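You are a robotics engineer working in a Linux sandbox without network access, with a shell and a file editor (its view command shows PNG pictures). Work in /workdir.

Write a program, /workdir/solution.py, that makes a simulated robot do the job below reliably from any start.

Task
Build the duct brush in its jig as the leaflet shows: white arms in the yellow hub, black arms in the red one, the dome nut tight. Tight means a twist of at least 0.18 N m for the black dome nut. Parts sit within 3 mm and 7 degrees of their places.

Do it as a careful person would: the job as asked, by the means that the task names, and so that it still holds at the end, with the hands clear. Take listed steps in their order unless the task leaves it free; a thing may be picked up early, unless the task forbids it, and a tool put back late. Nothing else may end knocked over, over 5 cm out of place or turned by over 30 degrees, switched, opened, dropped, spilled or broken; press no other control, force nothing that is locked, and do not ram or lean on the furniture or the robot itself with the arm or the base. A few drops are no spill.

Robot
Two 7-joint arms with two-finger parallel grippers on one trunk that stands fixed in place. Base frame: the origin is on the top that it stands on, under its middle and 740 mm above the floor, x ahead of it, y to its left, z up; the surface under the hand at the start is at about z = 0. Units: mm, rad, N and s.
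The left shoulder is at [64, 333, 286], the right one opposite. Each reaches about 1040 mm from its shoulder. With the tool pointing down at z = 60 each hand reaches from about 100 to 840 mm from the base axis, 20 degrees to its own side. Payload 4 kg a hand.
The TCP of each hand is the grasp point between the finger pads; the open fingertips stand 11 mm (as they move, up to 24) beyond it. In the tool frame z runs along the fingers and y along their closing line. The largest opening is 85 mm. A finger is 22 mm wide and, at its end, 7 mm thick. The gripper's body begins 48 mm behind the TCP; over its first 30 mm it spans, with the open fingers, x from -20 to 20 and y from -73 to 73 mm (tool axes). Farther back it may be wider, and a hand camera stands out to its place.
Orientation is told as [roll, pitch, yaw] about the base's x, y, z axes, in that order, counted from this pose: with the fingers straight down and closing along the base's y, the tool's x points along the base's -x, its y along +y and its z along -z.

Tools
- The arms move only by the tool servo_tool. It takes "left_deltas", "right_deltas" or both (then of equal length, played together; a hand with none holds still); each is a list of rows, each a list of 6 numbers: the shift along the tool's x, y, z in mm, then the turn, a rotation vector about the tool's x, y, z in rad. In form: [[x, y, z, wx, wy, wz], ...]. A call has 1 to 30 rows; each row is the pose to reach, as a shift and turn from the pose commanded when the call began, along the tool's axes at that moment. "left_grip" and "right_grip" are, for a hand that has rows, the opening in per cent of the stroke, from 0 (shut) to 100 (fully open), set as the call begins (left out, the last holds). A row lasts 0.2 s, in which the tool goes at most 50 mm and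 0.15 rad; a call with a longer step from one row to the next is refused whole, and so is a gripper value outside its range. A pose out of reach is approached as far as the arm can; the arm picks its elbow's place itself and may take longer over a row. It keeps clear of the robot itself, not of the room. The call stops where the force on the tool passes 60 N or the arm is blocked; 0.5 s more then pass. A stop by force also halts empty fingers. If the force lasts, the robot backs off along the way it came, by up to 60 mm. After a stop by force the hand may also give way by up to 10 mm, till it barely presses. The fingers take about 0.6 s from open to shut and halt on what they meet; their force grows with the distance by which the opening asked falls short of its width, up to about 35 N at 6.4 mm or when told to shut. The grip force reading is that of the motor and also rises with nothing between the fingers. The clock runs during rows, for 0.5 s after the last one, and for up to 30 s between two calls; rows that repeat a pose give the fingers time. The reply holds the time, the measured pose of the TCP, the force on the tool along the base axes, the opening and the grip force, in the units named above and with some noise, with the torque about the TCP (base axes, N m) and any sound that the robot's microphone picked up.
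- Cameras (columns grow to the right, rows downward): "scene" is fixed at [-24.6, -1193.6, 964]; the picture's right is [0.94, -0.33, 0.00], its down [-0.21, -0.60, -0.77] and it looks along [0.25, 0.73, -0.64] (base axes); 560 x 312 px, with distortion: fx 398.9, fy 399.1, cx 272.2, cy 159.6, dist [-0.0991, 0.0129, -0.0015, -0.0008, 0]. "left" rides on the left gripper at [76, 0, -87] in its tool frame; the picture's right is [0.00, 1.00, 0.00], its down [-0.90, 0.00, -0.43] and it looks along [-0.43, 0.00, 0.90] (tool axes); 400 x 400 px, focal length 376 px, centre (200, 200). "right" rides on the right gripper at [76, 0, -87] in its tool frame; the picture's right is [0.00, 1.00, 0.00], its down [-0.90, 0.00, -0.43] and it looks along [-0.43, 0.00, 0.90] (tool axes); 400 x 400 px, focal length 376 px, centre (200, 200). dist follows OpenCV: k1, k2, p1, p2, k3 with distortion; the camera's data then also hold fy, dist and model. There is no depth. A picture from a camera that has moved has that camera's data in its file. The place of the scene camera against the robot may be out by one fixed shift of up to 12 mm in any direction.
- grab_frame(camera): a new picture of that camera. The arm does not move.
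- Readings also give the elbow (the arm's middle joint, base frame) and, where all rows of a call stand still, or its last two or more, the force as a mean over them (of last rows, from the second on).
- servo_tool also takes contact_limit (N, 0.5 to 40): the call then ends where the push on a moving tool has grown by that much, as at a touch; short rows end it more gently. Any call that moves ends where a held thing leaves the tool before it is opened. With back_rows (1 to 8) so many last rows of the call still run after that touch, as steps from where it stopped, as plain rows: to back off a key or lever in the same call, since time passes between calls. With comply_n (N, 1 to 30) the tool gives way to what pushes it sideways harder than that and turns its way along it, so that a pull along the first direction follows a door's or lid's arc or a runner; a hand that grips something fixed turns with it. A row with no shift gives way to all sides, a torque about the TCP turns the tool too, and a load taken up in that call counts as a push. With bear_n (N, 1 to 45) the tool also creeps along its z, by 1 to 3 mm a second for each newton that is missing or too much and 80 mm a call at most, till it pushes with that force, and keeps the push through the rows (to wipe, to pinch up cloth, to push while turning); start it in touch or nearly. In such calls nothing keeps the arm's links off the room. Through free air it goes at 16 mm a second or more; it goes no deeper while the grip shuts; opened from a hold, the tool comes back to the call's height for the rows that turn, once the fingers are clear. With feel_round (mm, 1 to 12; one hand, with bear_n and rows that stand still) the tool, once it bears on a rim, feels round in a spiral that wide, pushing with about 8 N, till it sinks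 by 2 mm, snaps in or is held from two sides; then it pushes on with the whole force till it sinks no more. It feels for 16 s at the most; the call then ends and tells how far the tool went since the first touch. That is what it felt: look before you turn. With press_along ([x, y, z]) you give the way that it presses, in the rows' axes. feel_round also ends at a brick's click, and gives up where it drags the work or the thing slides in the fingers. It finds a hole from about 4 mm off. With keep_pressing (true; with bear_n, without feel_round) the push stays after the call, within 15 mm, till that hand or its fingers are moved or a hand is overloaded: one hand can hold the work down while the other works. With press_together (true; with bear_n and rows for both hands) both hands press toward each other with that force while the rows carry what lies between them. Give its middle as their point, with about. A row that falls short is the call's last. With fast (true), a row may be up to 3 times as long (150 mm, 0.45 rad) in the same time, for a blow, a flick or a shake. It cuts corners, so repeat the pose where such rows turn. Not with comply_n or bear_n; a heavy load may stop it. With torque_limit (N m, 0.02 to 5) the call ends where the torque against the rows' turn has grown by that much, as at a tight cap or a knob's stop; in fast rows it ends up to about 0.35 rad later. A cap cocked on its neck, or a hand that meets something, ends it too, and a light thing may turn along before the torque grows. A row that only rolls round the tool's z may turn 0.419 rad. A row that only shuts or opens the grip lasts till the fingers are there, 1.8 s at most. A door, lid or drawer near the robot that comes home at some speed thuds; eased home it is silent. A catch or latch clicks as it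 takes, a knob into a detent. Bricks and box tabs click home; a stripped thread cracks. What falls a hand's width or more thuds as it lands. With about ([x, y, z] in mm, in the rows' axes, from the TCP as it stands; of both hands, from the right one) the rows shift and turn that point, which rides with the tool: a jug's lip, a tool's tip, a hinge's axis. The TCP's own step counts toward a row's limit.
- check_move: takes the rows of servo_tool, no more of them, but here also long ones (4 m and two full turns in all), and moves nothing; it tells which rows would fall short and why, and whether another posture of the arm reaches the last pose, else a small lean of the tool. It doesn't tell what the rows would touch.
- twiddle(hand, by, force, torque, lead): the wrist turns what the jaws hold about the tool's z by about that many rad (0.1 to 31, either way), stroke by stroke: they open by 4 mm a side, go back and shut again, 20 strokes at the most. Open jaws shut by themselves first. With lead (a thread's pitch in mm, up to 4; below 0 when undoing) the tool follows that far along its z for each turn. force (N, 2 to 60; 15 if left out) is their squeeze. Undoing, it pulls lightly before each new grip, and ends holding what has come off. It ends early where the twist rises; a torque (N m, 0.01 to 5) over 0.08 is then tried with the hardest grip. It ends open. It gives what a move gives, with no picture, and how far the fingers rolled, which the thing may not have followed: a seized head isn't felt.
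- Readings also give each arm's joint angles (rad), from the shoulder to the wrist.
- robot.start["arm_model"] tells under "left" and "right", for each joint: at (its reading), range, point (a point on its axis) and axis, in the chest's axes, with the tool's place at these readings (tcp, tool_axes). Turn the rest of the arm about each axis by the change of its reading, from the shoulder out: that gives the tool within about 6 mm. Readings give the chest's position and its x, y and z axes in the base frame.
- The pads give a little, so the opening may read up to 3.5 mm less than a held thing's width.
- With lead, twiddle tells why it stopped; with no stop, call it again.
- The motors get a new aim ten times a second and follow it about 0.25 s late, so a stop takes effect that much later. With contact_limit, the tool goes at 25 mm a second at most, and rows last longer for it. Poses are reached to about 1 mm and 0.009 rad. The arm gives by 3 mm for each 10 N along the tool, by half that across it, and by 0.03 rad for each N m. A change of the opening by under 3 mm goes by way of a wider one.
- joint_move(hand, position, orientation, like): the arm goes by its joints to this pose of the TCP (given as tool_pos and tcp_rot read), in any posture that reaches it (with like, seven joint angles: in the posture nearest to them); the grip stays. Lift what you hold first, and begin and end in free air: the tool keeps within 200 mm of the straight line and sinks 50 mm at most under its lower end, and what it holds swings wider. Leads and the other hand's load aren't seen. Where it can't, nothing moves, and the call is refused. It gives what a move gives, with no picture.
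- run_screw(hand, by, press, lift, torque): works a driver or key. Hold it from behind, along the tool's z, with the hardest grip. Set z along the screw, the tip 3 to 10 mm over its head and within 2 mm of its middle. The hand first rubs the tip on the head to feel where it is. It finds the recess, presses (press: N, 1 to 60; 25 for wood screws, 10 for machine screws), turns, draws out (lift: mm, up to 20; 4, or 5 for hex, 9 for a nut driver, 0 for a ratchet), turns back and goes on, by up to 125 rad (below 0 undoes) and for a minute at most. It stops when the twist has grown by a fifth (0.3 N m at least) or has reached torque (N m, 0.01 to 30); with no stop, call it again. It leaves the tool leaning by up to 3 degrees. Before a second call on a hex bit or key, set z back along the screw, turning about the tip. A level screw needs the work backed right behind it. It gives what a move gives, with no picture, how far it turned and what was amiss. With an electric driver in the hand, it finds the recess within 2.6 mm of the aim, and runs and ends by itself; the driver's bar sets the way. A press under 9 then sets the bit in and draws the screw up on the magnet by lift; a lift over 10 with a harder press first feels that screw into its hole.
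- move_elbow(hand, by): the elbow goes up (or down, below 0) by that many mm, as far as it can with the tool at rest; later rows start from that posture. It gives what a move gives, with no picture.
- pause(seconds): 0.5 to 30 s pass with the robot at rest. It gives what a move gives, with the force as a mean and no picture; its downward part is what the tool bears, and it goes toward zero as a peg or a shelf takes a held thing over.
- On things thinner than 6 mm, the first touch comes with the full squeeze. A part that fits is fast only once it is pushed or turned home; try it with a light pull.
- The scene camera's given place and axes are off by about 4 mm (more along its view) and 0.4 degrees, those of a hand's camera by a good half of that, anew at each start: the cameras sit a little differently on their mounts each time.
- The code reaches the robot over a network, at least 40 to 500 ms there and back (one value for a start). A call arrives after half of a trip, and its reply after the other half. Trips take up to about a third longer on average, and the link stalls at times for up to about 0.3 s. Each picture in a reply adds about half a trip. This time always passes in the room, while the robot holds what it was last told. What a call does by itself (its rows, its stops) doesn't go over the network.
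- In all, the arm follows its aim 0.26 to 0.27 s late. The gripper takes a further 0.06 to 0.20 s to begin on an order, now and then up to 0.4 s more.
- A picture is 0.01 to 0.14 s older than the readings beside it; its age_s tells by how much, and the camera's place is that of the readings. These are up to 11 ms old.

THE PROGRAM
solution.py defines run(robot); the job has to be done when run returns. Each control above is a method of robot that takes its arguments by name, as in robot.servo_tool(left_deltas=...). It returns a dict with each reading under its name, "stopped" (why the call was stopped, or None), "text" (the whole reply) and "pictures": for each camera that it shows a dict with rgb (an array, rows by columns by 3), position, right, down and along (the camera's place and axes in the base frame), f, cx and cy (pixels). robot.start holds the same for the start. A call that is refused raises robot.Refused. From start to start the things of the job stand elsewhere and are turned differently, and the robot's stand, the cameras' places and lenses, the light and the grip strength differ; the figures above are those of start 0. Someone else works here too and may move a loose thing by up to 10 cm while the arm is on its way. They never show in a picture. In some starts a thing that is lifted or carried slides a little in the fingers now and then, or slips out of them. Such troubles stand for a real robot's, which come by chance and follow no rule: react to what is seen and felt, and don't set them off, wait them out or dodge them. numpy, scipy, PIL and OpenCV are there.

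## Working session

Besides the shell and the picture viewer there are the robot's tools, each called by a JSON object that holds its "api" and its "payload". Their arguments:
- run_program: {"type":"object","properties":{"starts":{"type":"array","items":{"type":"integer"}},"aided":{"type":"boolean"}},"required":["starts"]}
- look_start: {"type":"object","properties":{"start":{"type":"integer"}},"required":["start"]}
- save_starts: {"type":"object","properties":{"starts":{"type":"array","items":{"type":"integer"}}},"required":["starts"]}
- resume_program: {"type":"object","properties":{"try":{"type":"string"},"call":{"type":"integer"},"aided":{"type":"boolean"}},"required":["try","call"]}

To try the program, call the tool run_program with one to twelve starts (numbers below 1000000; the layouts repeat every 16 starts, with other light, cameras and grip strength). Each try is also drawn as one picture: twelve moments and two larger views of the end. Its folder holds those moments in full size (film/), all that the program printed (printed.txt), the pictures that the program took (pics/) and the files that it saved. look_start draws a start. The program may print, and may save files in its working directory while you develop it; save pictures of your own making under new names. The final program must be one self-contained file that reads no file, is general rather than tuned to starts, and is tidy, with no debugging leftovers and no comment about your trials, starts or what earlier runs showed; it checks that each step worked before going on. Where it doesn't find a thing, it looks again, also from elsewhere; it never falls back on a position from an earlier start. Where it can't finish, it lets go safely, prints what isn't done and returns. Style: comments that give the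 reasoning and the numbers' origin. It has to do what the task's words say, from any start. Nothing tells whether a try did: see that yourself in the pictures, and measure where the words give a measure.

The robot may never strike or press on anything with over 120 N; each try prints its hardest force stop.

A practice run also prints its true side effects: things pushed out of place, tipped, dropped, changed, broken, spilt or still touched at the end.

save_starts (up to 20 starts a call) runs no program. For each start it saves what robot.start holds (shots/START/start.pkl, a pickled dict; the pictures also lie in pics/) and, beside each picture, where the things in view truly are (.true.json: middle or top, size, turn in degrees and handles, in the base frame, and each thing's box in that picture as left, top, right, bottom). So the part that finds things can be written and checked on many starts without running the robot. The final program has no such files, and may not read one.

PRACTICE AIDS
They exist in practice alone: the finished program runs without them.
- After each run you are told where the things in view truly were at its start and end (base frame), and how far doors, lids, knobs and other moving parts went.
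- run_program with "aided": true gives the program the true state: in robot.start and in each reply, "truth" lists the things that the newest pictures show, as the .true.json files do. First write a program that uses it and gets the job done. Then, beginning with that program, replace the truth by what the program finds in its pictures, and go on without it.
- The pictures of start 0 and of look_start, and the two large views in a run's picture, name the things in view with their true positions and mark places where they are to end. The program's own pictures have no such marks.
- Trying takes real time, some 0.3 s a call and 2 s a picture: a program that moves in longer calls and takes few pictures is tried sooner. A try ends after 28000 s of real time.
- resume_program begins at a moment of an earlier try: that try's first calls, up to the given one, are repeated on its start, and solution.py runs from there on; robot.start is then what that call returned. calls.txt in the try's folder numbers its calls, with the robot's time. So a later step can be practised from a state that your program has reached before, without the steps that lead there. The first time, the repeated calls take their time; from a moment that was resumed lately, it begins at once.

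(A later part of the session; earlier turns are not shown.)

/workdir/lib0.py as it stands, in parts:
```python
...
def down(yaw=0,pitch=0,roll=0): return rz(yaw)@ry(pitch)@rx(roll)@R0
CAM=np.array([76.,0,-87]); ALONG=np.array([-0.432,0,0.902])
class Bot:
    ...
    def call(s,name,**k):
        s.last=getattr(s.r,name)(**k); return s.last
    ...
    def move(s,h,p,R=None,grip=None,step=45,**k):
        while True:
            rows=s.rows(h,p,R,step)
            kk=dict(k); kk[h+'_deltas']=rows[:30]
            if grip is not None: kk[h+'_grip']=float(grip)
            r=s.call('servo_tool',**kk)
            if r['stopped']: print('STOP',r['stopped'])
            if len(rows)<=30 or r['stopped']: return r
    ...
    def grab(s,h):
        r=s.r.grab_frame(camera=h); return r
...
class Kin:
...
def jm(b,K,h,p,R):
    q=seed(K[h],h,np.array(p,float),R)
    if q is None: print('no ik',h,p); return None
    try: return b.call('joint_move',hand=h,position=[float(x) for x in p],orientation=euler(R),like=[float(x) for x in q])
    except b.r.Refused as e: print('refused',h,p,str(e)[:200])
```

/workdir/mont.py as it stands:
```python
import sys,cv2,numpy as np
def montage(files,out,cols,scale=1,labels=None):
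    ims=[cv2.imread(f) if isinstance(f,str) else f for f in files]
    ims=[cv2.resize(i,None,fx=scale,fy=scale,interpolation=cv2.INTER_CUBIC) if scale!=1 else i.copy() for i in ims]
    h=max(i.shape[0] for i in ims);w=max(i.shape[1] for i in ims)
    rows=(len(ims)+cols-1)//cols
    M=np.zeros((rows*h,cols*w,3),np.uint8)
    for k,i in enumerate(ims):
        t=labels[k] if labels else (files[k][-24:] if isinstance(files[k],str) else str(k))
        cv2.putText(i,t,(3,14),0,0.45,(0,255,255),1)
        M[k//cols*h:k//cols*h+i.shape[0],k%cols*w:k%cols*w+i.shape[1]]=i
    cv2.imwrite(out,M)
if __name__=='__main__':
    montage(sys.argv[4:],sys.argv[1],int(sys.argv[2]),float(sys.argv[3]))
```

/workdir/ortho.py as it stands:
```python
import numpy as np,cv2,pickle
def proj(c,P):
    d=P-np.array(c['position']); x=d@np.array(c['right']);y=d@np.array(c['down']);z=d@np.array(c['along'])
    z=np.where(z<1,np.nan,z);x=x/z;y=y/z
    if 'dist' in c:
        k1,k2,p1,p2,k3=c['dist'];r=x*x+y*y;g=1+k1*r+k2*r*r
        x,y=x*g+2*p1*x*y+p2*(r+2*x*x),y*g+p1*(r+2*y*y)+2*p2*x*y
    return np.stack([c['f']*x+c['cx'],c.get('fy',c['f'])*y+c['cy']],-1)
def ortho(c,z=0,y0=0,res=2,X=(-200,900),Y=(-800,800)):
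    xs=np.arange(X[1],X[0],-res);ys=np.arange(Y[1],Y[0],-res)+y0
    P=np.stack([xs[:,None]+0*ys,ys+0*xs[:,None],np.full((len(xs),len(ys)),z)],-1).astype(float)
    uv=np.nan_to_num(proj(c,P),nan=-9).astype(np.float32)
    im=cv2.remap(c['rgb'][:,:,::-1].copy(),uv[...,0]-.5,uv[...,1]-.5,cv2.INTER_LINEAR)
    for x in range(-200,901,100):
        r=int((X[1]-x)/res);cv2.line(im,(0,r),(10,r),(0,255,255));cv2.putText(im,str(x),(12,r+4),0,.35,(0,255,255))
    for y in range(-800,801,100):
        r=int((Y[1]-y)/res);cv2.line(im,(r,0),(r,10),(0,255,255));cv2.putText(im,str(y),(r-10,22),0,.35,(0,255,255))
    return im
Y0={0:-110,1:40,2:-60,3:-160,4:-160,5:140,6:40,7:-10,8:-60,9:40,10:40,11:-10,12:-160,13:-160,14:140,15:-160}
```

{"api": "run_program", "payload": {"starts": [8,9,10,11,12,13,14,15], "aided": true}}

```text
start 8: the program ran to its end; ended at 38 s after 17 calls; force stops 0; side effects: none; picture: runs/007_start8/film.png
truly, at the start (base frame, mm): round jig middle [424.0, -109.0, 21.0], turned 168.0 degrees; hexagon arbor middle [216.0, 176.0, 58.0], turned -153.0 degrees; yellow hub middle [318.0, 320.0, 23.0], turned 113.0 degrees; white brush arm middle [158.0, 265.0, 15.0], turned 140.0 degrees; white brush arm middle [456.0, 397.0, 15.0], turned 141.0 degrees; white brush arm middle [208.0, 58.0, 15.0], turned 127.0 degrees; white brush arm middle [555.0, 304.0, 15.0], turned 14.0 degrees; white brush arm middle [353.0, 211.0, 24.0], turned 2.0 degrees; white brush arm middle [351.0, 137.0, 24.0], turned -56.0 degrees; red hub middle [314.0, -405.0, 23.0], turned 89.0 degrees; black brush arm middle [321.0, -259.0, 24.0], turned 169.0 degrees; black brush arm middle [286.0, -199.0, 15.0], turned -6.0 degrees; black brush arm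 middle [239.0, -97.0, 15.0], turned 124.0 degrees; black brush arm middle [204.0, -403.0, 15.0], turned -91.0 degrees; black brush arm middle [287.0, -512.0, 15.0], turned -153.0 degrees; black brush arm middle [476.0, -285.0, 24.0], turned -90.0 degrees
truly, at the end (base frame, mm): round jig middle [424.0, -109.0, 21.0], turned 168.0 degrees; hexagon arbor middle [216.0, 176.0, 58.0], turned -153.0 degrees; yellow hub middle [318.0, 320.0, 23.0], turned 113.0 degrees; white brush arm middle [158.0, 265.0, 15.0], turned 140.0 degrees; white brush arm middle [456.0, 397.0, 15.0], turned 141.0 degrees; white brush arm middle [208.0, 58.0, 15.0], turned 127.0 degrees; white brush arm middle [555.0, 304.0, 15.0], turned 14.0 degrees; white brush arm middle [353.0, 211.0, 24.0], turned 2.0 degrees; white brush arm middle [351.0, 137.0, 24.0], turned -56.0 degrees; red hub middle [314.0, -405.0, 23.0], turned 89.0 degrees; black brush arm middle [321.0, -259.0, 24.0], turned 169.0 degrees; black brush arm middle [286.0, -199.0, 15.0], turned -6.0 degrees; black brush arm middle [239.0, -97.0, 15.0], turned 124.0 degrees; black brush arm middle [204.0, -403.0, 15.0], turned -91.0 degrees; black brush arm middle [287.0, -512.0, 15.0], turned -153.0 degrees; black brush arm middle [476.0, -285.0, 24.0], turned -90.0 degrees
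8 16 43.68049740791321

start 9: the program ran to its end; ended at 35 s after 17 calls; force stops 0; side effects: none; picture: runs/007_start9/film.png
truly, at the start (base frame, mm): round jig middle [356.0, 40.0, 21.0], turned -90.0 degrees; hexagon arbor middle [298.0, 353.0, 67.0], turned -121.0 degrees; yellow hub middle [255.0, 493.0, 19.0], turned -92.0 degrees; white brush arm middle [364.0, 442.0, 24.0], turned 99.0 degrees; white brush arm middle [471.0, 134.0, 15.0], turned 84.0 degrees; white brush arm middle [181.0, 376.0, 15.0], turned -139.0 degrees; white brush arm middle [263.0, 169.0, 16.0], turned 178.0 degrees; white brush arm middle [427.0, 283.0, 24.0], turned -119.0 degrees; white brush arm middle [540.0, 484.0, 16.0], turned 8.0 degrees; red hub middle [189.0, -360.0, 19.0], turned 119.0 degrees; black brush arm middle [212.0, -2.0, 15.0], turned 136.0 degrees; black brush arm middle [309.0, -165.0, 24.0], turned 161.0 degrees; black brush arm middle [193.0, -228.0, 24.0], turned 171.0 degrees; black brush arm middle [385.0, -186.0, 24.0], turned -89.0 degrees; black brush arm middle [205.0, -127.0, 15.0], turned 77.0 degrees; black brush arm middle [459.0, -117.0, 21.0], turned -88.0 degrees
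truly, at the end (base frame, mm): round jig middle [356.0, 40.0, 21.0], turned -90.0 degrees; hexagon arbor middle [298.0, 353.0, 67.0], turned -121.0 degrees; yellow hub middle [255.0, 493.0, 19.0], turned -92.0 degrees; white brush arm middle [364.0, 442.0, 24.0], turned 99.0 degrees; white brush arm middle [471.0, 134.0, 15.0], turned 84.0 degrees; white brush arm middle [181.0, 376.0, 15.0], turned -139.0 degrees; white brush arm middle [263.0, 169.0, 16.0], turned 178.0 degrees; white brush arm middle [427.0, 283.0, 24.0], turned -119.0 degrees; white brush arm middle [540.0, 484.0, 16.0], turned 8.0 degrees; red hub middle [189.0, -360.0, 19.0], turned 119.0 degrees; black brush arm middle [212.0, -2.0, 15.0], turned 136.0 degrees; black brush arm middle [309.0, -165.0, 24.0], turned 161.0 degrees; black brush arm middle [193.0, -228.0, 24.0], turned 171.0 degrees; black brush arm middle [385.0, -186.0, 24.0], turned -89.0 degrees; black brush arm middle [205.0, -127.0, 15.0], turned 77.0 degrees; black brush arm middle [459.0, -117.0, 21.0], turned -88.0 degrees
9 16 41.80308651924133

start 10: the program ran to its end; ended at 33 s after 17 calls; force stops 0; side effects: none; picture: runs/007_start10/film.png
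truly, at the start (base frame, mm): round jig middle [397.0, 39.0, 21.0], turned -85.0 degrees; hexagon arbor middle [387.0, 378.0, 67.0], turned -161.0 degrees; yellow hub middle [216.0, 419.0, 22.0], turned 109.0 degrees; white brush arm middle [210.0, -10.0, 15.0], turned -107.0 degrees; white brush arm middle [256.0, 131.0, 15.0], turned -37.0 degrees; white brush arm middle [419.0, 176.0, 15.0], turned -13.0 degrees; white brush arm middle [185.0, 234.0, 15.0], turned 61.0 degrees; white brush arm middle [489.0, 259.0, 20.0], turned -164.0 degrees; white brush arm middle [359.0, 492.0, 15.0], turned 180.0 degrees; red hub middle [262.0, -358.0, 23.0], turned -108.0 degrees; black brush arm middle [256.0, -216.0, 24.0], turned 80.0 degrees; black brush arm middle [344.0, -185.0, 24.0], turned -90.0 degrees; black brush arm middle [388.0, -185.0, 24.0], turned -90.0 degrees; black brush arm middle [432.0, -185.0, 24.0], turned -90.0 degrees; black brush arm middle [476.0, -185.0, 24.0], turned -90.0 degrees; grey cover disc middle [423.0, -377.0, 16.0], turned -114.0 degrees
truly, at the end (base frame, mm): round jig middle [397.0, 39.0, 21.0], turned -85.0 degrees; hexagon arbor middle [387.0, 378.0, 67.0], turned -161.0 degrees; yellow hub middle [216.0, 419.0, 22.0], turned 109.0 degrees; white brush arm middle [210.0, -10.0, 15.0], turned -107.0 degrees; white brush arm middle [256.0, 131.0, 15.0], turned -37.0 degrees; white brush arm middle [185.0, 234.0, 15.0], turned 61.0 degrees; white brush arm middle [489.0, 259.0, 20.0], turned -164.0 degrees; white brush arm middle [359.0, 492.0, 15.0], turned 180.0 degrees; red hub middle [262.0, -358.0, 23.0], turned -108.0 degrees; black brush arm middle [256.0, -216.0, 24.0], turned 80.0 degrees; black brush arm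 middle [344.0, -185.0, 24.0], turned -90.0 degrees; black brush arm middle [388.0, -185.0, 24.0], turned -90.0 degrees; black brush arm middle [432.0, -185.0, 24.0], turned -90.0 degrees; black brush arm middle [476.0, -185.0, 24.0], turned -90.0 degrees; grey cover disc middle [423.0, -377.0, 16.0], turned -114.0 degrees; black dome nut middle [651.0, 445.0, 17.0], turned -59.0 degrees
10 17 36.58654570579529

start 11: the program ran to its end; ended at 34 s after 17 calls; force stops 0; side effects: none; picture: runs/007_start11/film.png
truly, at the start (base frame, mm): round jig middle [288.0, 13.0, 21.0], turned -100.0 degrees; hexagon arbor middle [350.0, 120.0, 58.0], turned 95.0 degrees; yellow hub middle [284.0, 343.0, 23.0], turned -90.0 degrees; white brush arm middle [173.0, 350.0, 15.0], turned 114.0 degrees; white brush arm middle [399.0, 457.0, 15.0], turned 83.0 degrees; white brush arm middle [609.0, 204.0, 15.0], turned 0.0 degrees; white brush arm middle [338.0, 254.0, 24.0], turned -14.0 degrees; white brush arm middle [543.0, 353.0, 15.0], turned 75.0 degrees; white brush arm middle [466.0, 81.0, 15.0], turned 112.0 degrees; red hub middle [211.0, -353.0, 21.0], turned 100.0 degrees; black brush arm middle [256.0, -235.0, 24.0], turned -90.0 degrees; black brush arm middle [324.0, -247.0, 24.0], turned 61.0 degrees; black brush arm middle [430.0, -126.0, 15.0], turned -23.0 degrees; black brush arm middle [432.0, -235.0, 24.0], turned -90.0 degrees; black brush arm middle [476.0, -235.0, 24.0], turned -90.0 degrees; grey cover disc middle [416.0, -382.0, 18.0], turned 144.0 degrees
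truly, at the end (base frame, mm): round jig middle [288.0, 13.0, 21.0], turned -100.0 degrees; hexagon arbor middle [350.0, 120.0, 58.0], turned 95.0 degrees; yellow hub middle [284.0, 343.0, 23.0], turned -90.0 degrees; white brush arm middle [173.0, 350.0, 15.0], turned 114.0 degrees; white brush arm middle [399.0, 457.0, 15.0], turned 83.0 degrees; white brush arm middle [609.0, 204.0, 15.0], turned 0.0 degrees; white brush arm middle [338.0, 254.0, 24.0], turned -14.0 degrees; white brush arm middle [543.0, 353.0, 15.0], turned 75.0 degrees; white brush arm middle [466.0, 81.0, 15.0], turned 112.0 degrees; red hub middle [211.0, -353.0, 21.0], turned 100.0 degrees; black brush arm middle [256.0, -235.0, 24.0], turned -90.0 degrees; black brush arm middle [266.0, -129.0, 15.0], turned -31.0 degrees; black brush arm middle [324.0, -247.0, 24.0], turned 61.0 degrees; black brush arm middle [430.0, -126.0, 15.0], turned -23.0 degrees; black brush arm middle [432.0, -235.0, 24.0], turned -90.0 degrees; black brush arm middle [476.0, -235.0, 24.0], turned -90.0 degrees
11 18 39.693384408950806

start 12: the program ran to its end; ended at 40 s after 17 calls; force stops 0; side effects: none; picture: runs/007_start12/film.png
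truly, at the start (base frame, mm): round jig middle [356.0, -160.0, 21.0], turned -90.0 degrees; hexagon arbor middle [142.0, 24.0, 58.0], turned -60.0 degrees; yellow hub middle [463.0, 258.0, 21.0], turned -169.0 degrees; white brush arm middle [298.0, 56.0, 24.0], turned -150.0 degrees; white brush arm middle [557.0, 131.0, 15.0], turned 44.0 degrees; white brush arm middle [213.0, -71.0, 15.0], turned -122.0 degrees; white brush arm middle [171.0, 182.0, 16.0], turned -165.0 degrees; white brush arm middle [277.0, 314.0, 15.0], turned 115.0 degrees; white brush arm middle [424.0, 105.0, 24.0], turned -7.0 degrees; red hub middle [206.0, -513.0, 21.0], turned 162.0 degrees; black brush arm middle [317.0, -390.0, 24.0], turned 100.0 degrees; black brush arm middle [241.0, -269.0, 15.0], turned -21.0 degrees; black brush arm middle [388.0, -385.0, 24.0], turned -90.0 degrees; black brush arm middle [483.0, -151.0, 15.0], turned -84.0 degrees; black brush arm middle [276.0, -634.0, 15.0], turned -141.0 degrees; grey cover disc middle [426.0, -587.0, 15.0], turned 55.0 degrees
truly, at the end (base frame, mm): round jig middle [356.0, -160.0, 21.0], turned -90.0 degrees; hexagon arbor middle [142.0, 24.0, 58.0], turned -60.0 degrees; yellow hub middle [463.0, 258.0, 21.0], turned -169.0 degrees; white brush arm middle [298.0, 56.0, 24.0], turned -150.0 degrees; white brush arm middle [557.0, 131.0, 15.0], turned 44.0 degrees; white brush arm middle [213.0, -71.0, 15.0], turned -122.0 degrees; white brush arm middle [171.0, 182.0, 16.0], turned -165.0 degrees; white brush arm middle [277.0, 314.0, 15.0], turned 115.0 degrees; white brush arm middle [424.0, 105.0, 24.0], turned -7.0 degrees; red hub middle [206.0, -513.0, 21.0], turned 162.0 degrees; black brush arm middle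 [317.0, -390.0, 24.0], turned 100.0 degrees; black brush arm middle [178.0, -378.0, 15.0], turned -72.0 degrees; black brush arm middle [241.0, -269.0, 15.0], turned -21.0 degrees; black brush arm middle [388.0, -385.0, 24.0], turned -90.0 degrees; black brush arm middle [483.0, -151.0, 15.0], turned -84.0 degrees; black brush arm middle [276.0, -634.0, 15.0], turned -141.0 degrees
12 17 42.71139931678772

start 13: the program ran to its end; ended at 35 s after 17 calls; force stops 0; side effects: none; picture: runs/007_start13/film.png
truly, at the start (base frame, mm): round jig middle [329.0, -201.0, 21.0], turned 50.0 degrees; hexagon arbor middle [500.0, 66.0, 67.0], turned 175.0 degrees; yellow hub middle [337.0, 274.0, 20.0], turned 147.0 degrees; white brush arm middle [196.0, 143.0, 15.0], turned -77.0 degrees; white brush arm middle [144.0, -11.0, 15.0], turned -178.0 degrees; white brush arm middle [502.0, 289.0, 17.0], turned 79.0 degrees; white brush arm middle [493.0, 164.0, 24.0], turned -67.0 degrees; white brush arm middle [458.0, -91.0, 15.0], turned -82.0 degrees; white brush arm middle [577.0, 110.0, 15.0], turned 59.0 degrees; red hub middle [289.0, -563.0, 23.0], turned -8.0 degrees; black brush arm middle [256.0, -385.0, 24.0], turned -90.0 degrees; black brush arm middle [300.0, -385.0, 24.0], turned -90.0 degrees; black brush arm middle [192.0, -499.0, 15.0], turned -107.0 degrees; black brush arm middle [195.0, -286.0, 15.0], turned 92.0 degrees; black brush arm middle [364.0, -370.0, 24.0], turned 124.0 degrees; black brush arm middle [475.0, -373.0, 24.0], turned 117.0 degrees
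truly, at the end (base frame, mm): round jig middle [329.0, -201.0, 21.0], turned 50.0 degrees; hexagon arbor middle [500.0, 66.0, 67.0], turned 175.0 degrees; yellow hub middle [337.0, 274.0, 20.0], turned 147.0 degrees; white brush arm middle [196.0, 143.0, 15.0], turned -77.0 degrees; white brush arm middle [144.0, -11.0, 15.0], turned -178.0 degrees; white brush arm middle [502.0, 289.0, 17.0], turned 79.0 degrees; white brush arm middle [493.0, 164.0, 24.0], turned -67.0 degrees; white brush arm middle [458.0, -91.0, 15.0], turned -82.0 degrees; white brush arm middle [577.0, 110.0, 15.0], turned 59.0 degrees; red hub middle [289.0, -563.0, 23.0], turned -8.0 degrees; black brush arm middle [256.0, -385.0, 24.0], turned -90.0 degrees; black brush arm middle [300.0, -385.0, 24.0], turned -90.0 degrees; black brush arm middle [192.0, -499.0, 15.0], turned -107.0 degrees; black brush arm middle [195.0, -286.0, 15.0], turned 92.0 degrees; black brush arm middle [364.0, -370.0, 24.0], turned 124.0 degrees; black brush arm middle [475.0, -373.0, 24.0], turned 117.0 degrees
13 16 38.19330549240112

start 14: the program ran to its end; ended at 35 s after 17 calls; force stops 0; side effects: none; picture: runs/007_start14/film.png
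truly, at the start (base frame, mm): round jig middle [376.0, 171.0, 21.0], turned 112.0 degrees; hexagon arbor middle [410.0, 433.0, 67.0], turned 1.0 degrees; yellow hub middle [295.0, 599.0, 14.0], turned -134.0 degrees; white brush arm middle [216.0, 268.0, 19.0], turned 79.0 degrees; white brush arm middle [221.0, 364.0, 18.0], turned -12.0 degrees; white brush arm middle [498.0, 406.0, 24.0], turned 81.0 degrees; white brush arm middle [389.0, 352.0, 24.0], turned -97.0 degrees; white brush arm middle [168.0, 495.0, 15.0], turned 104.0 degrees; white brush arm middle [550.0, 402.0, 15.0], turned 89.0 degrees; red hub middle [303.0, -273.0, 22.0], turned 85.0 degrees; black brush arm middle [164.0, -89.0, 15.0], turned -144.0 degrees; black brush arm middle [222.0, 69.0, 15.0], turned 136.0 degrees; black brush arm middle [239.0, -171.0, 20.0], turned -14.0 degrees; black brush arm middle [472.0, -326.0, 15.0], turned -111.0 degrees; black brush arm middle [432.0, -85.0, 24.0], turned -90.0 degrees; black brush arm middle [434.0, 1.0, 15.0], turned -173.0 degrees
truly, at the end (base frame, mm): round jig middle [376.0, 171.0, 21.0], turned 112.0 degrees; hexagon arbor middle [410.0, 433.0, 67.0], turned 1.0 degrees; yellow hub middle [295.0, 599.0, 14.0], turned -134.0 degrees; white brush arm middle [216.0, 268.0, 19.0], turned 79.0 degrees; white brush arm middle [221.0, 364.0, 18.0], turned -12.0 degrees; white brush arm middle [498.0, 406.0, 24.0], turned 81.0 degrees; white brush arm middle [389.0, 352.0, 24.0], turned -97.0 degrees; white brush arm middle [168.0, 495.0, 15.0], turned 104.0 degrees; white brush arm middle [550.0, 402.0, 15.0], turned 89.0 degrees; red hub middle [303.0, -273.0, 22.0], turned 85.0 degrees; black brush arm middle [164.0, -89.0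, 15.0], turned -144.0 degrees; black brush arm middle [239.0, -171.0, 20.0], turned -14.0 degrees; black brush arm middle [472.0, -326.0, 15.0], turned -111.0 degrees; black brush arm middle [432.0, -85.0, 24.0], turned -90.0 degrees; black brush arm middle [434.0, 1.0, 15.0], turned -173.0 degrees; grey cover disc middle [426.0, -213.0, 18.0], turned -90.0 degrees
14 17 41.86165976524353

start 15: the program ran to its end; ended at 35 s after 17 calls; force stops 0; side effects: none; picture: runs/007_start15/film.png
truly, at the start (base frame, mm): round jig middle [409.0, -122.0, 21.0], turned 109.0 degrees; hexagon arbor middle [370.0, 291.0, 58.0], turned 68.0 degrees; yellow hub middle [193.0, 133.0, 20.0], turned -176.0 degrees; white brush arm middle [184.0, 44.0, 17.0], turned 174.0 degrees; white brush arm middle [478.0, 312.0, 15.0], turned 95.0 degrees; white brush arm middle [255.0, -189.0, 15.0], turned 50.0 degrees; white brush arm middle [515.0, 125.0, 17.0], turned 117.0 degrees; white brush arm middle [432.0, 90.0, 24.0], turned 117.0 degrees; white brush arm middle [225.0, -75.0, 15.0], turned 112.0 degrees; red hub middle [284.0, -513.0, 23.0], turned -90.0 degrees; black brush arm middle [280.0, -279.0, 15.0], turned -156.0 degrees; black brush arm middle [270.0, -390.0, 24.0], turned 46.0 degrees; black brush arm middle [149.0, -520.0, 15.0], turned -164.0 degrees; black brush arm middle [386.0, -362.0, 24.0], turned 90.0 degrees; black brush arm middle [432.0, -385.0, 24.0], turned -90.0 degrees; black brush arm middle [445.0, -274.0, 15.0], turned -167.0 degrees
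truly, at the end (base frame, mm): round jig middle [409.0, -122.0, 21.0], turned 109.0 degrees; hexagon arbor middle [370.0, 291.0, 58.0], turned 68.0 degrees; yellow hub middle [193.0, 133.0, 20.0], turned -176.0 degrees; white brush arm middle [184.0, 44.0, 17.0], turned 174.0 degrees; white brush arm middle [478.0, 312.0, 15.0], turned 95.0 degrees; white brush arm middle [255.0, -189.0, 15.0], turned 50.0 degrees; white brush arm middle [515.0, 125.0, 17.0], turned 117.0 degrees; white brush arm middle [432.0, 90.0, 24.0], turned 117.0 degrees; white brush arm middle [225.0, -75.0, 15.0], turned 112.0 degrees; red hub middle [284.0, -513.0, 23.0], turned -90.0 degrees; black brush arm middle [280.0, -279.0, 15.0], turned -156.0 degrees; black brush arm middle [270.0, -390.0, 24.0], turned 46.0 degrees; black brush arm middle [149.0, -520.0, 15.0], turned -164.0 degrees; black brush arm middle [386.0, -362.0, 24.0], turned 90.0 degrees; black brush arm middle [432.0, -385.0, 24.0], turned -90.0 degrees; black brush arm middle [445.0, -274.0, 15.0], turned -167.0 degrees
15 16 35.373924016952515
```

```bash
cd /workdir; mkdir -p data; for i in $(seq 0 15); do cp runs/00[67]_start$i/survey.pkl data/survey$i.pkl; done; python3 - <<'E'
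from mont import *
import pickle
ims=[];L=[]
for i in (4,5):
    lay,S,T=pickle.load(open(f'data/survey{i}.pkl','rb'))
    ims+=[s[1]['rgb'][:,:,::-1] for s in S];L+=[f'{i} {s[0]}' for s in S]
montage(ims,'v/s.png',4,1,L)
from ortho import Y0
for i in range(16):
    lay,S,T=pickle.load(open(f'data/survey{i}.pkl','rb'))
    print(i,len(S),[(t['name'][:9],t['centre'],t['tilt']) for t in T if 'nut' in t['name'] or 'disc' in t['name']])
E
```

```text
0 8 [('grey cove', [394.0, -499.0, 18.0], 0), ('black dom', [343.0, 294.0, 26.0], 0)]
1 8 []
2 8 [('grey cove', [435.0, -458.0, 18.0], 0)]
3 8 [('grey cove', [423.0, -572.0, 18.0], 0)]
4 8 [('grey cove', [426.0, -513.0, 18.0], 0), ('black dom', [429.0, 240.0, 26.0], 0)]
5 8 []
6 8 [('grey cove', [419.0, -324.0, 18.0], 0), ('black dom', [387.0, 505.0, 17.0], 166)]
7 8 [('grey cove', [413.0, -417.0, 17.0], 11)]
8 8 []
9 8 []
10 8 [('grey cove', [423.0, -377.0, 16.0], 9)]
11 8 [('grey cove', [416.0, -382.0, 18.0], 0), ('black dom', [276.0, 147.0, 26.0], 0)]
12 8 [('grey cove', [426.0, -587.0, 15.0], 7)]
13 8 []
14 8 [('grey cove', [426.0, -213.0, 18.0], 0)]
15 8 []
```

View /workdir/v/s.png

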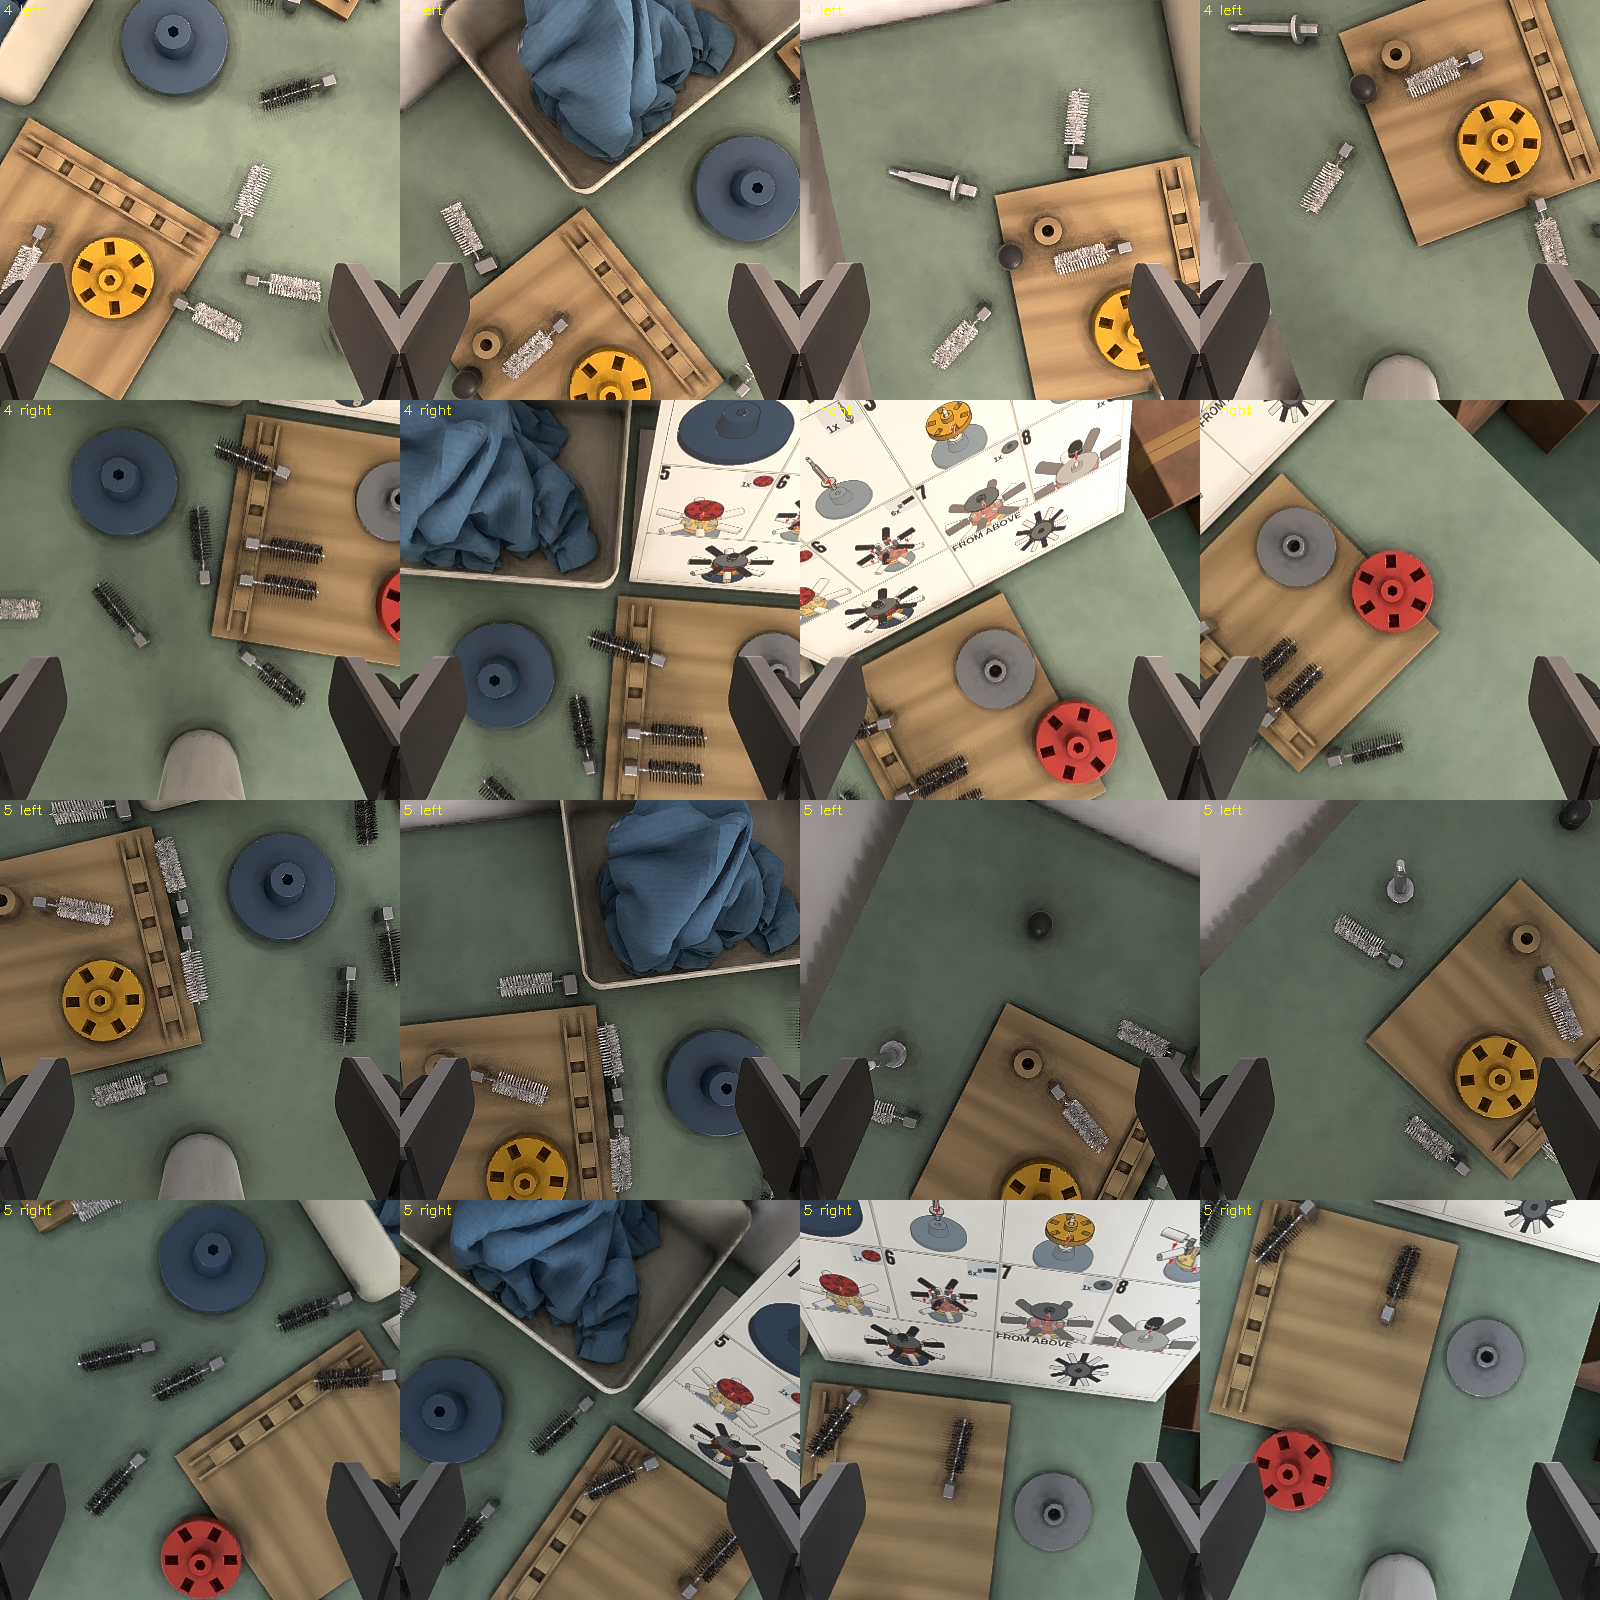

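```bash
cd /workdir; python3 - <<'E'
from mont import *
from ortho import *
ims=[]
for i in range(16):
    lay,S,T=pickle.load(open(f'data/survey{i}.pkl','rb'))
    res=1.4
    xs=np.arange(740,60,-res);ys=np.arange(600,-20,-res)+Y0[i]
    P=np.stack([xs[:,None]+0*ys,ys+0*xs[:,None],np.full((len(xs),len(ys)),18)],-1).astype(float)
    M=np.zeros(P.shape,np.uint8);B=np.full(P.shape[:2],1e9)
    for h,c,_ in S:
        uv=proj(c,P).astype(np.float32); d=np.hypot(uv[...,0]-200,uv[...,1]-180)
        d[(uv.min(-1)<0)|(uv.max(-1)>399)|((uv[...,1]>250)&(abs(uv[...,0]-200)>120))]=1e9
        im=cv2.remap(c['rgb'][:,:,::-1].copy(),uv[...,0]-.5,uv[...,1]-.5,cv2.INTER_LINEAR)
        M[d<B]=im[d<B];B=np.minimum(B,d)
    ims.append(M)
montage(ims,'v/s.png',4,1)
E
```

```text
(no output)
```

View /workdir/v/s.png

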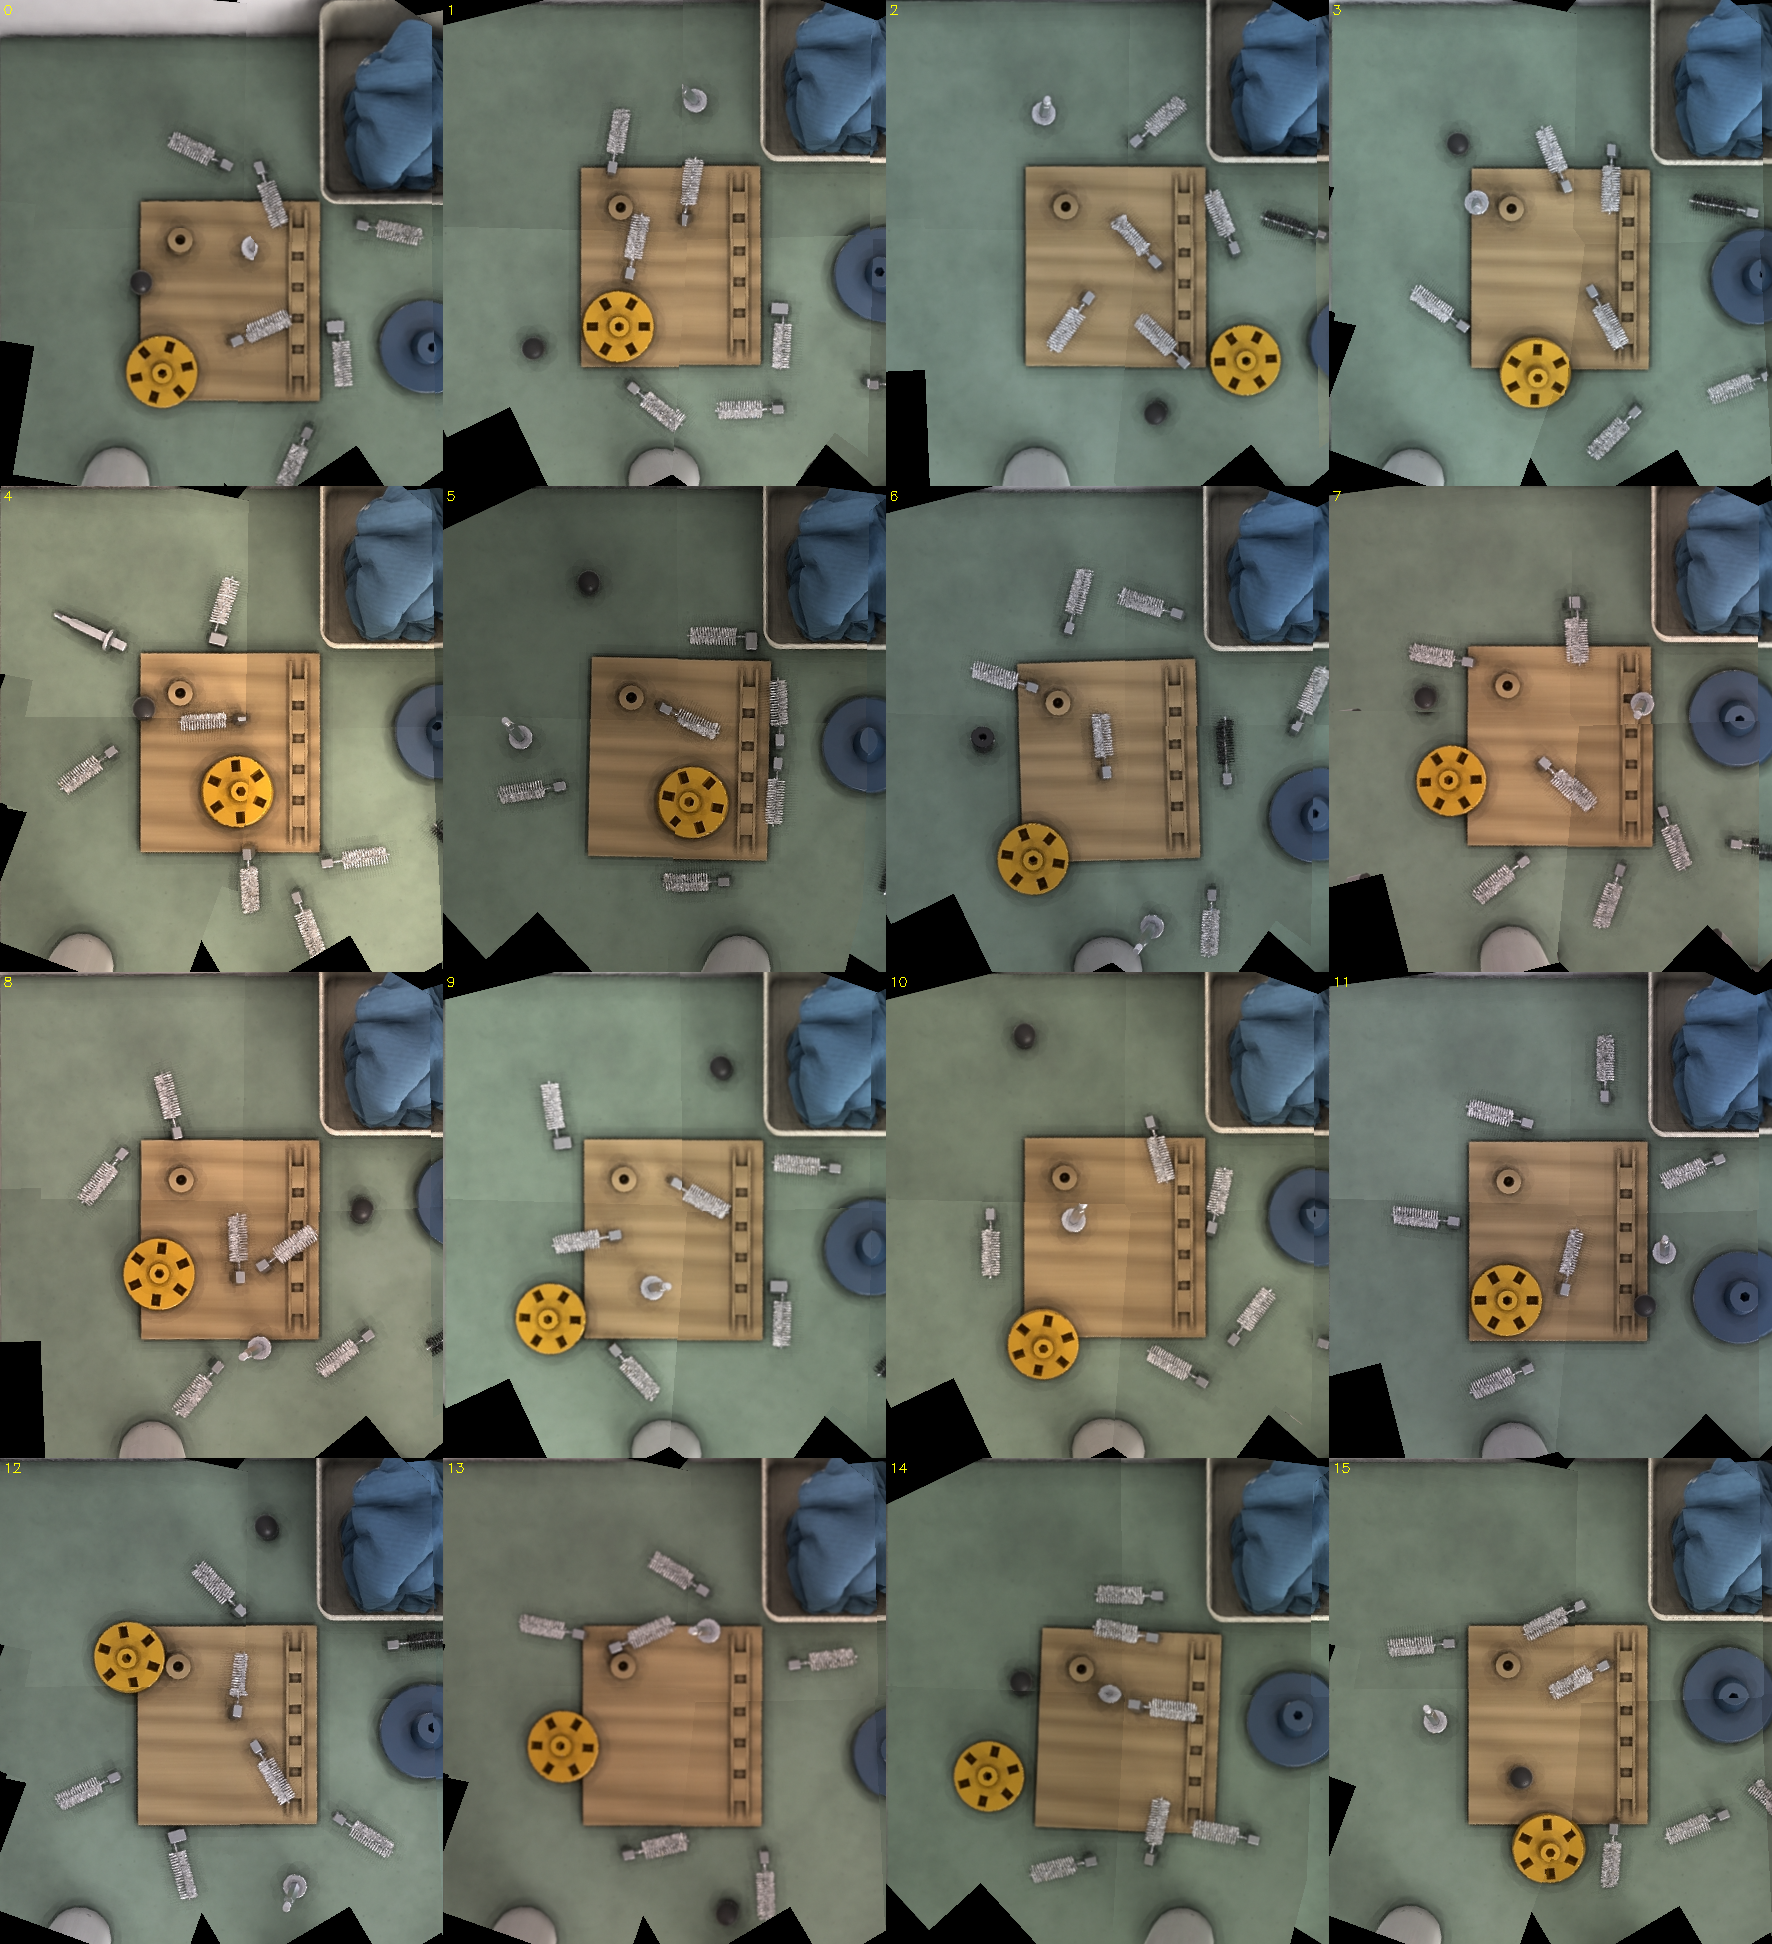

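```bash
cd /workdir; cat > solution.py <<'E'
import sys,time; sys.path.insert(0,'/workdir')
from lib0 import *
np.set_printoptions(precision=2,suppress=True,linewidth=200)
def run(robot):
    b=Bot(robot); K={h:Kin(robot.start,h) for h in ('left','right')}
    st=robot.start
    for i in range(16):
        s=pickle.load(open(f'/workdir/shots/{i}/start.pkl','rb'))
        if np.allclose(s['left_tool_pos'],st['left_tool_pos'],atol=4) and np.allclose(s['right_tool_pos'],st['right_tool_pos'],atol=4): lay=i
    S=[]
    def shot(h,name,t,d,dyaw,tilt):
        sg=1 if h=='left' else -1
        az=np.arctan2(t[1]-330*sg,t[0]-60)
        R=down(az+np.pi+dyaw,tilt)
        p=np.array(t,float)-R@(CAM+ALONG*d)
        if jm(b,K,h,p,R) is None:return
        b.call('pause',seconds=0.5)
        g=b.grab(h); S.append((h,name,g['pictures'][h],{k:v for k,v in b.last.items() if k not in('truth','text','pictures')}))
    def park(h):
        sg=1 if h=='left' else -1
        jm(b,K,h,[380,sg*300,300],down(np.pi))
    def many(h,name,t,d=190,V=((0,0),(1.6,0),(-1.6,0),(2.7,0.1),(0,0.447),(1.6,-0.3))):
        for dy,ti in V: shot(h,name,t,d,dy,ti)
        park(h)
    park('left');park('right')
    if lay==1:
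        many('left','jig',[355,24,30],220);many('right','jig',[355,24,30],220)
        many('left','yellow',[284,393,30],200,((0,0),(1.6,0),(0,0.447),(2.7,0),(-1.6,0.2)))
        many('right','disc',[426,-350,20],200,((0,0),(1.6,0),(0,0.447),(2.7,-0.2),(-1.6,0)))
        many('right','red',[284,-313,30],200,((0,0),(1.6,0),(0,0.447),(2.7,0),(-1.6,0.2)))
        many('right','barm',[203,10,20],190,((0,0),(1.6,0),(2.7,0),(-1.6,0)))
        many('left','arbor',[596,284,70],230,((2.7,0),(1.6,0.0),(-2.4,-0.3),(2.4,-0.3)))
        # finger reach at several openings
        p=np.array([450,-20,120.]);R=down(np.pi)
        jm(b,K,'right',p+[0,0,80],R)
        for g in (100,50,35,15,0):
            b.move('right',[250,-80,60],R,grip=g); b.call('pause',seconds=1)
            gg=b.grab('right'); S.append(('right','finger%d'%g,gg['pictures']['right'],{k:v for k,v in b.last.items() if k not in('truth','text','pictures')}))
            if g==100: continue
            b.move('right',[250,-80,32],R)
            r=b.move('right',[250,-80,0],R,step=2,contact_limit=3)
            print(g,r['right_gripper_width'],r['right_tool_pos'],r['right_ft_force'],r['stopped'])
    if lay==4:
        many('left','jig',[396,-178,30],220)
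        many('left','arborL',[538,317,15],200,((0,0.447),(1.6,0.447),(2.7,0),(-1.6,0.2),(1.6,0.1)))
        many('left','nut',[429,240,30],180,((0,0),(1.6,0),(2.7,-0.2),(-1.6,0),(-2.4,-0.4)))
        many('left','warmL',[550,127,15],200,((2.7,0),(-2.4,0),(2,0.447),(1.6,0)))
    if lay==6:
        many('left','jig',[280,34,30],220)
        many('left','nutU',[387,505,20],180,((0,0),(1.6,0.2),(2.7,-0.2),(-1.6,0),(0,0.447)))
        many('left','tray',[430,300,20],300,((0,0),(1.6,0),(2.7,0),(-1.6,0)))
    pickle.dump((lay,S),open('close.pkl','wb'))
E
```

```text
(no output)
```

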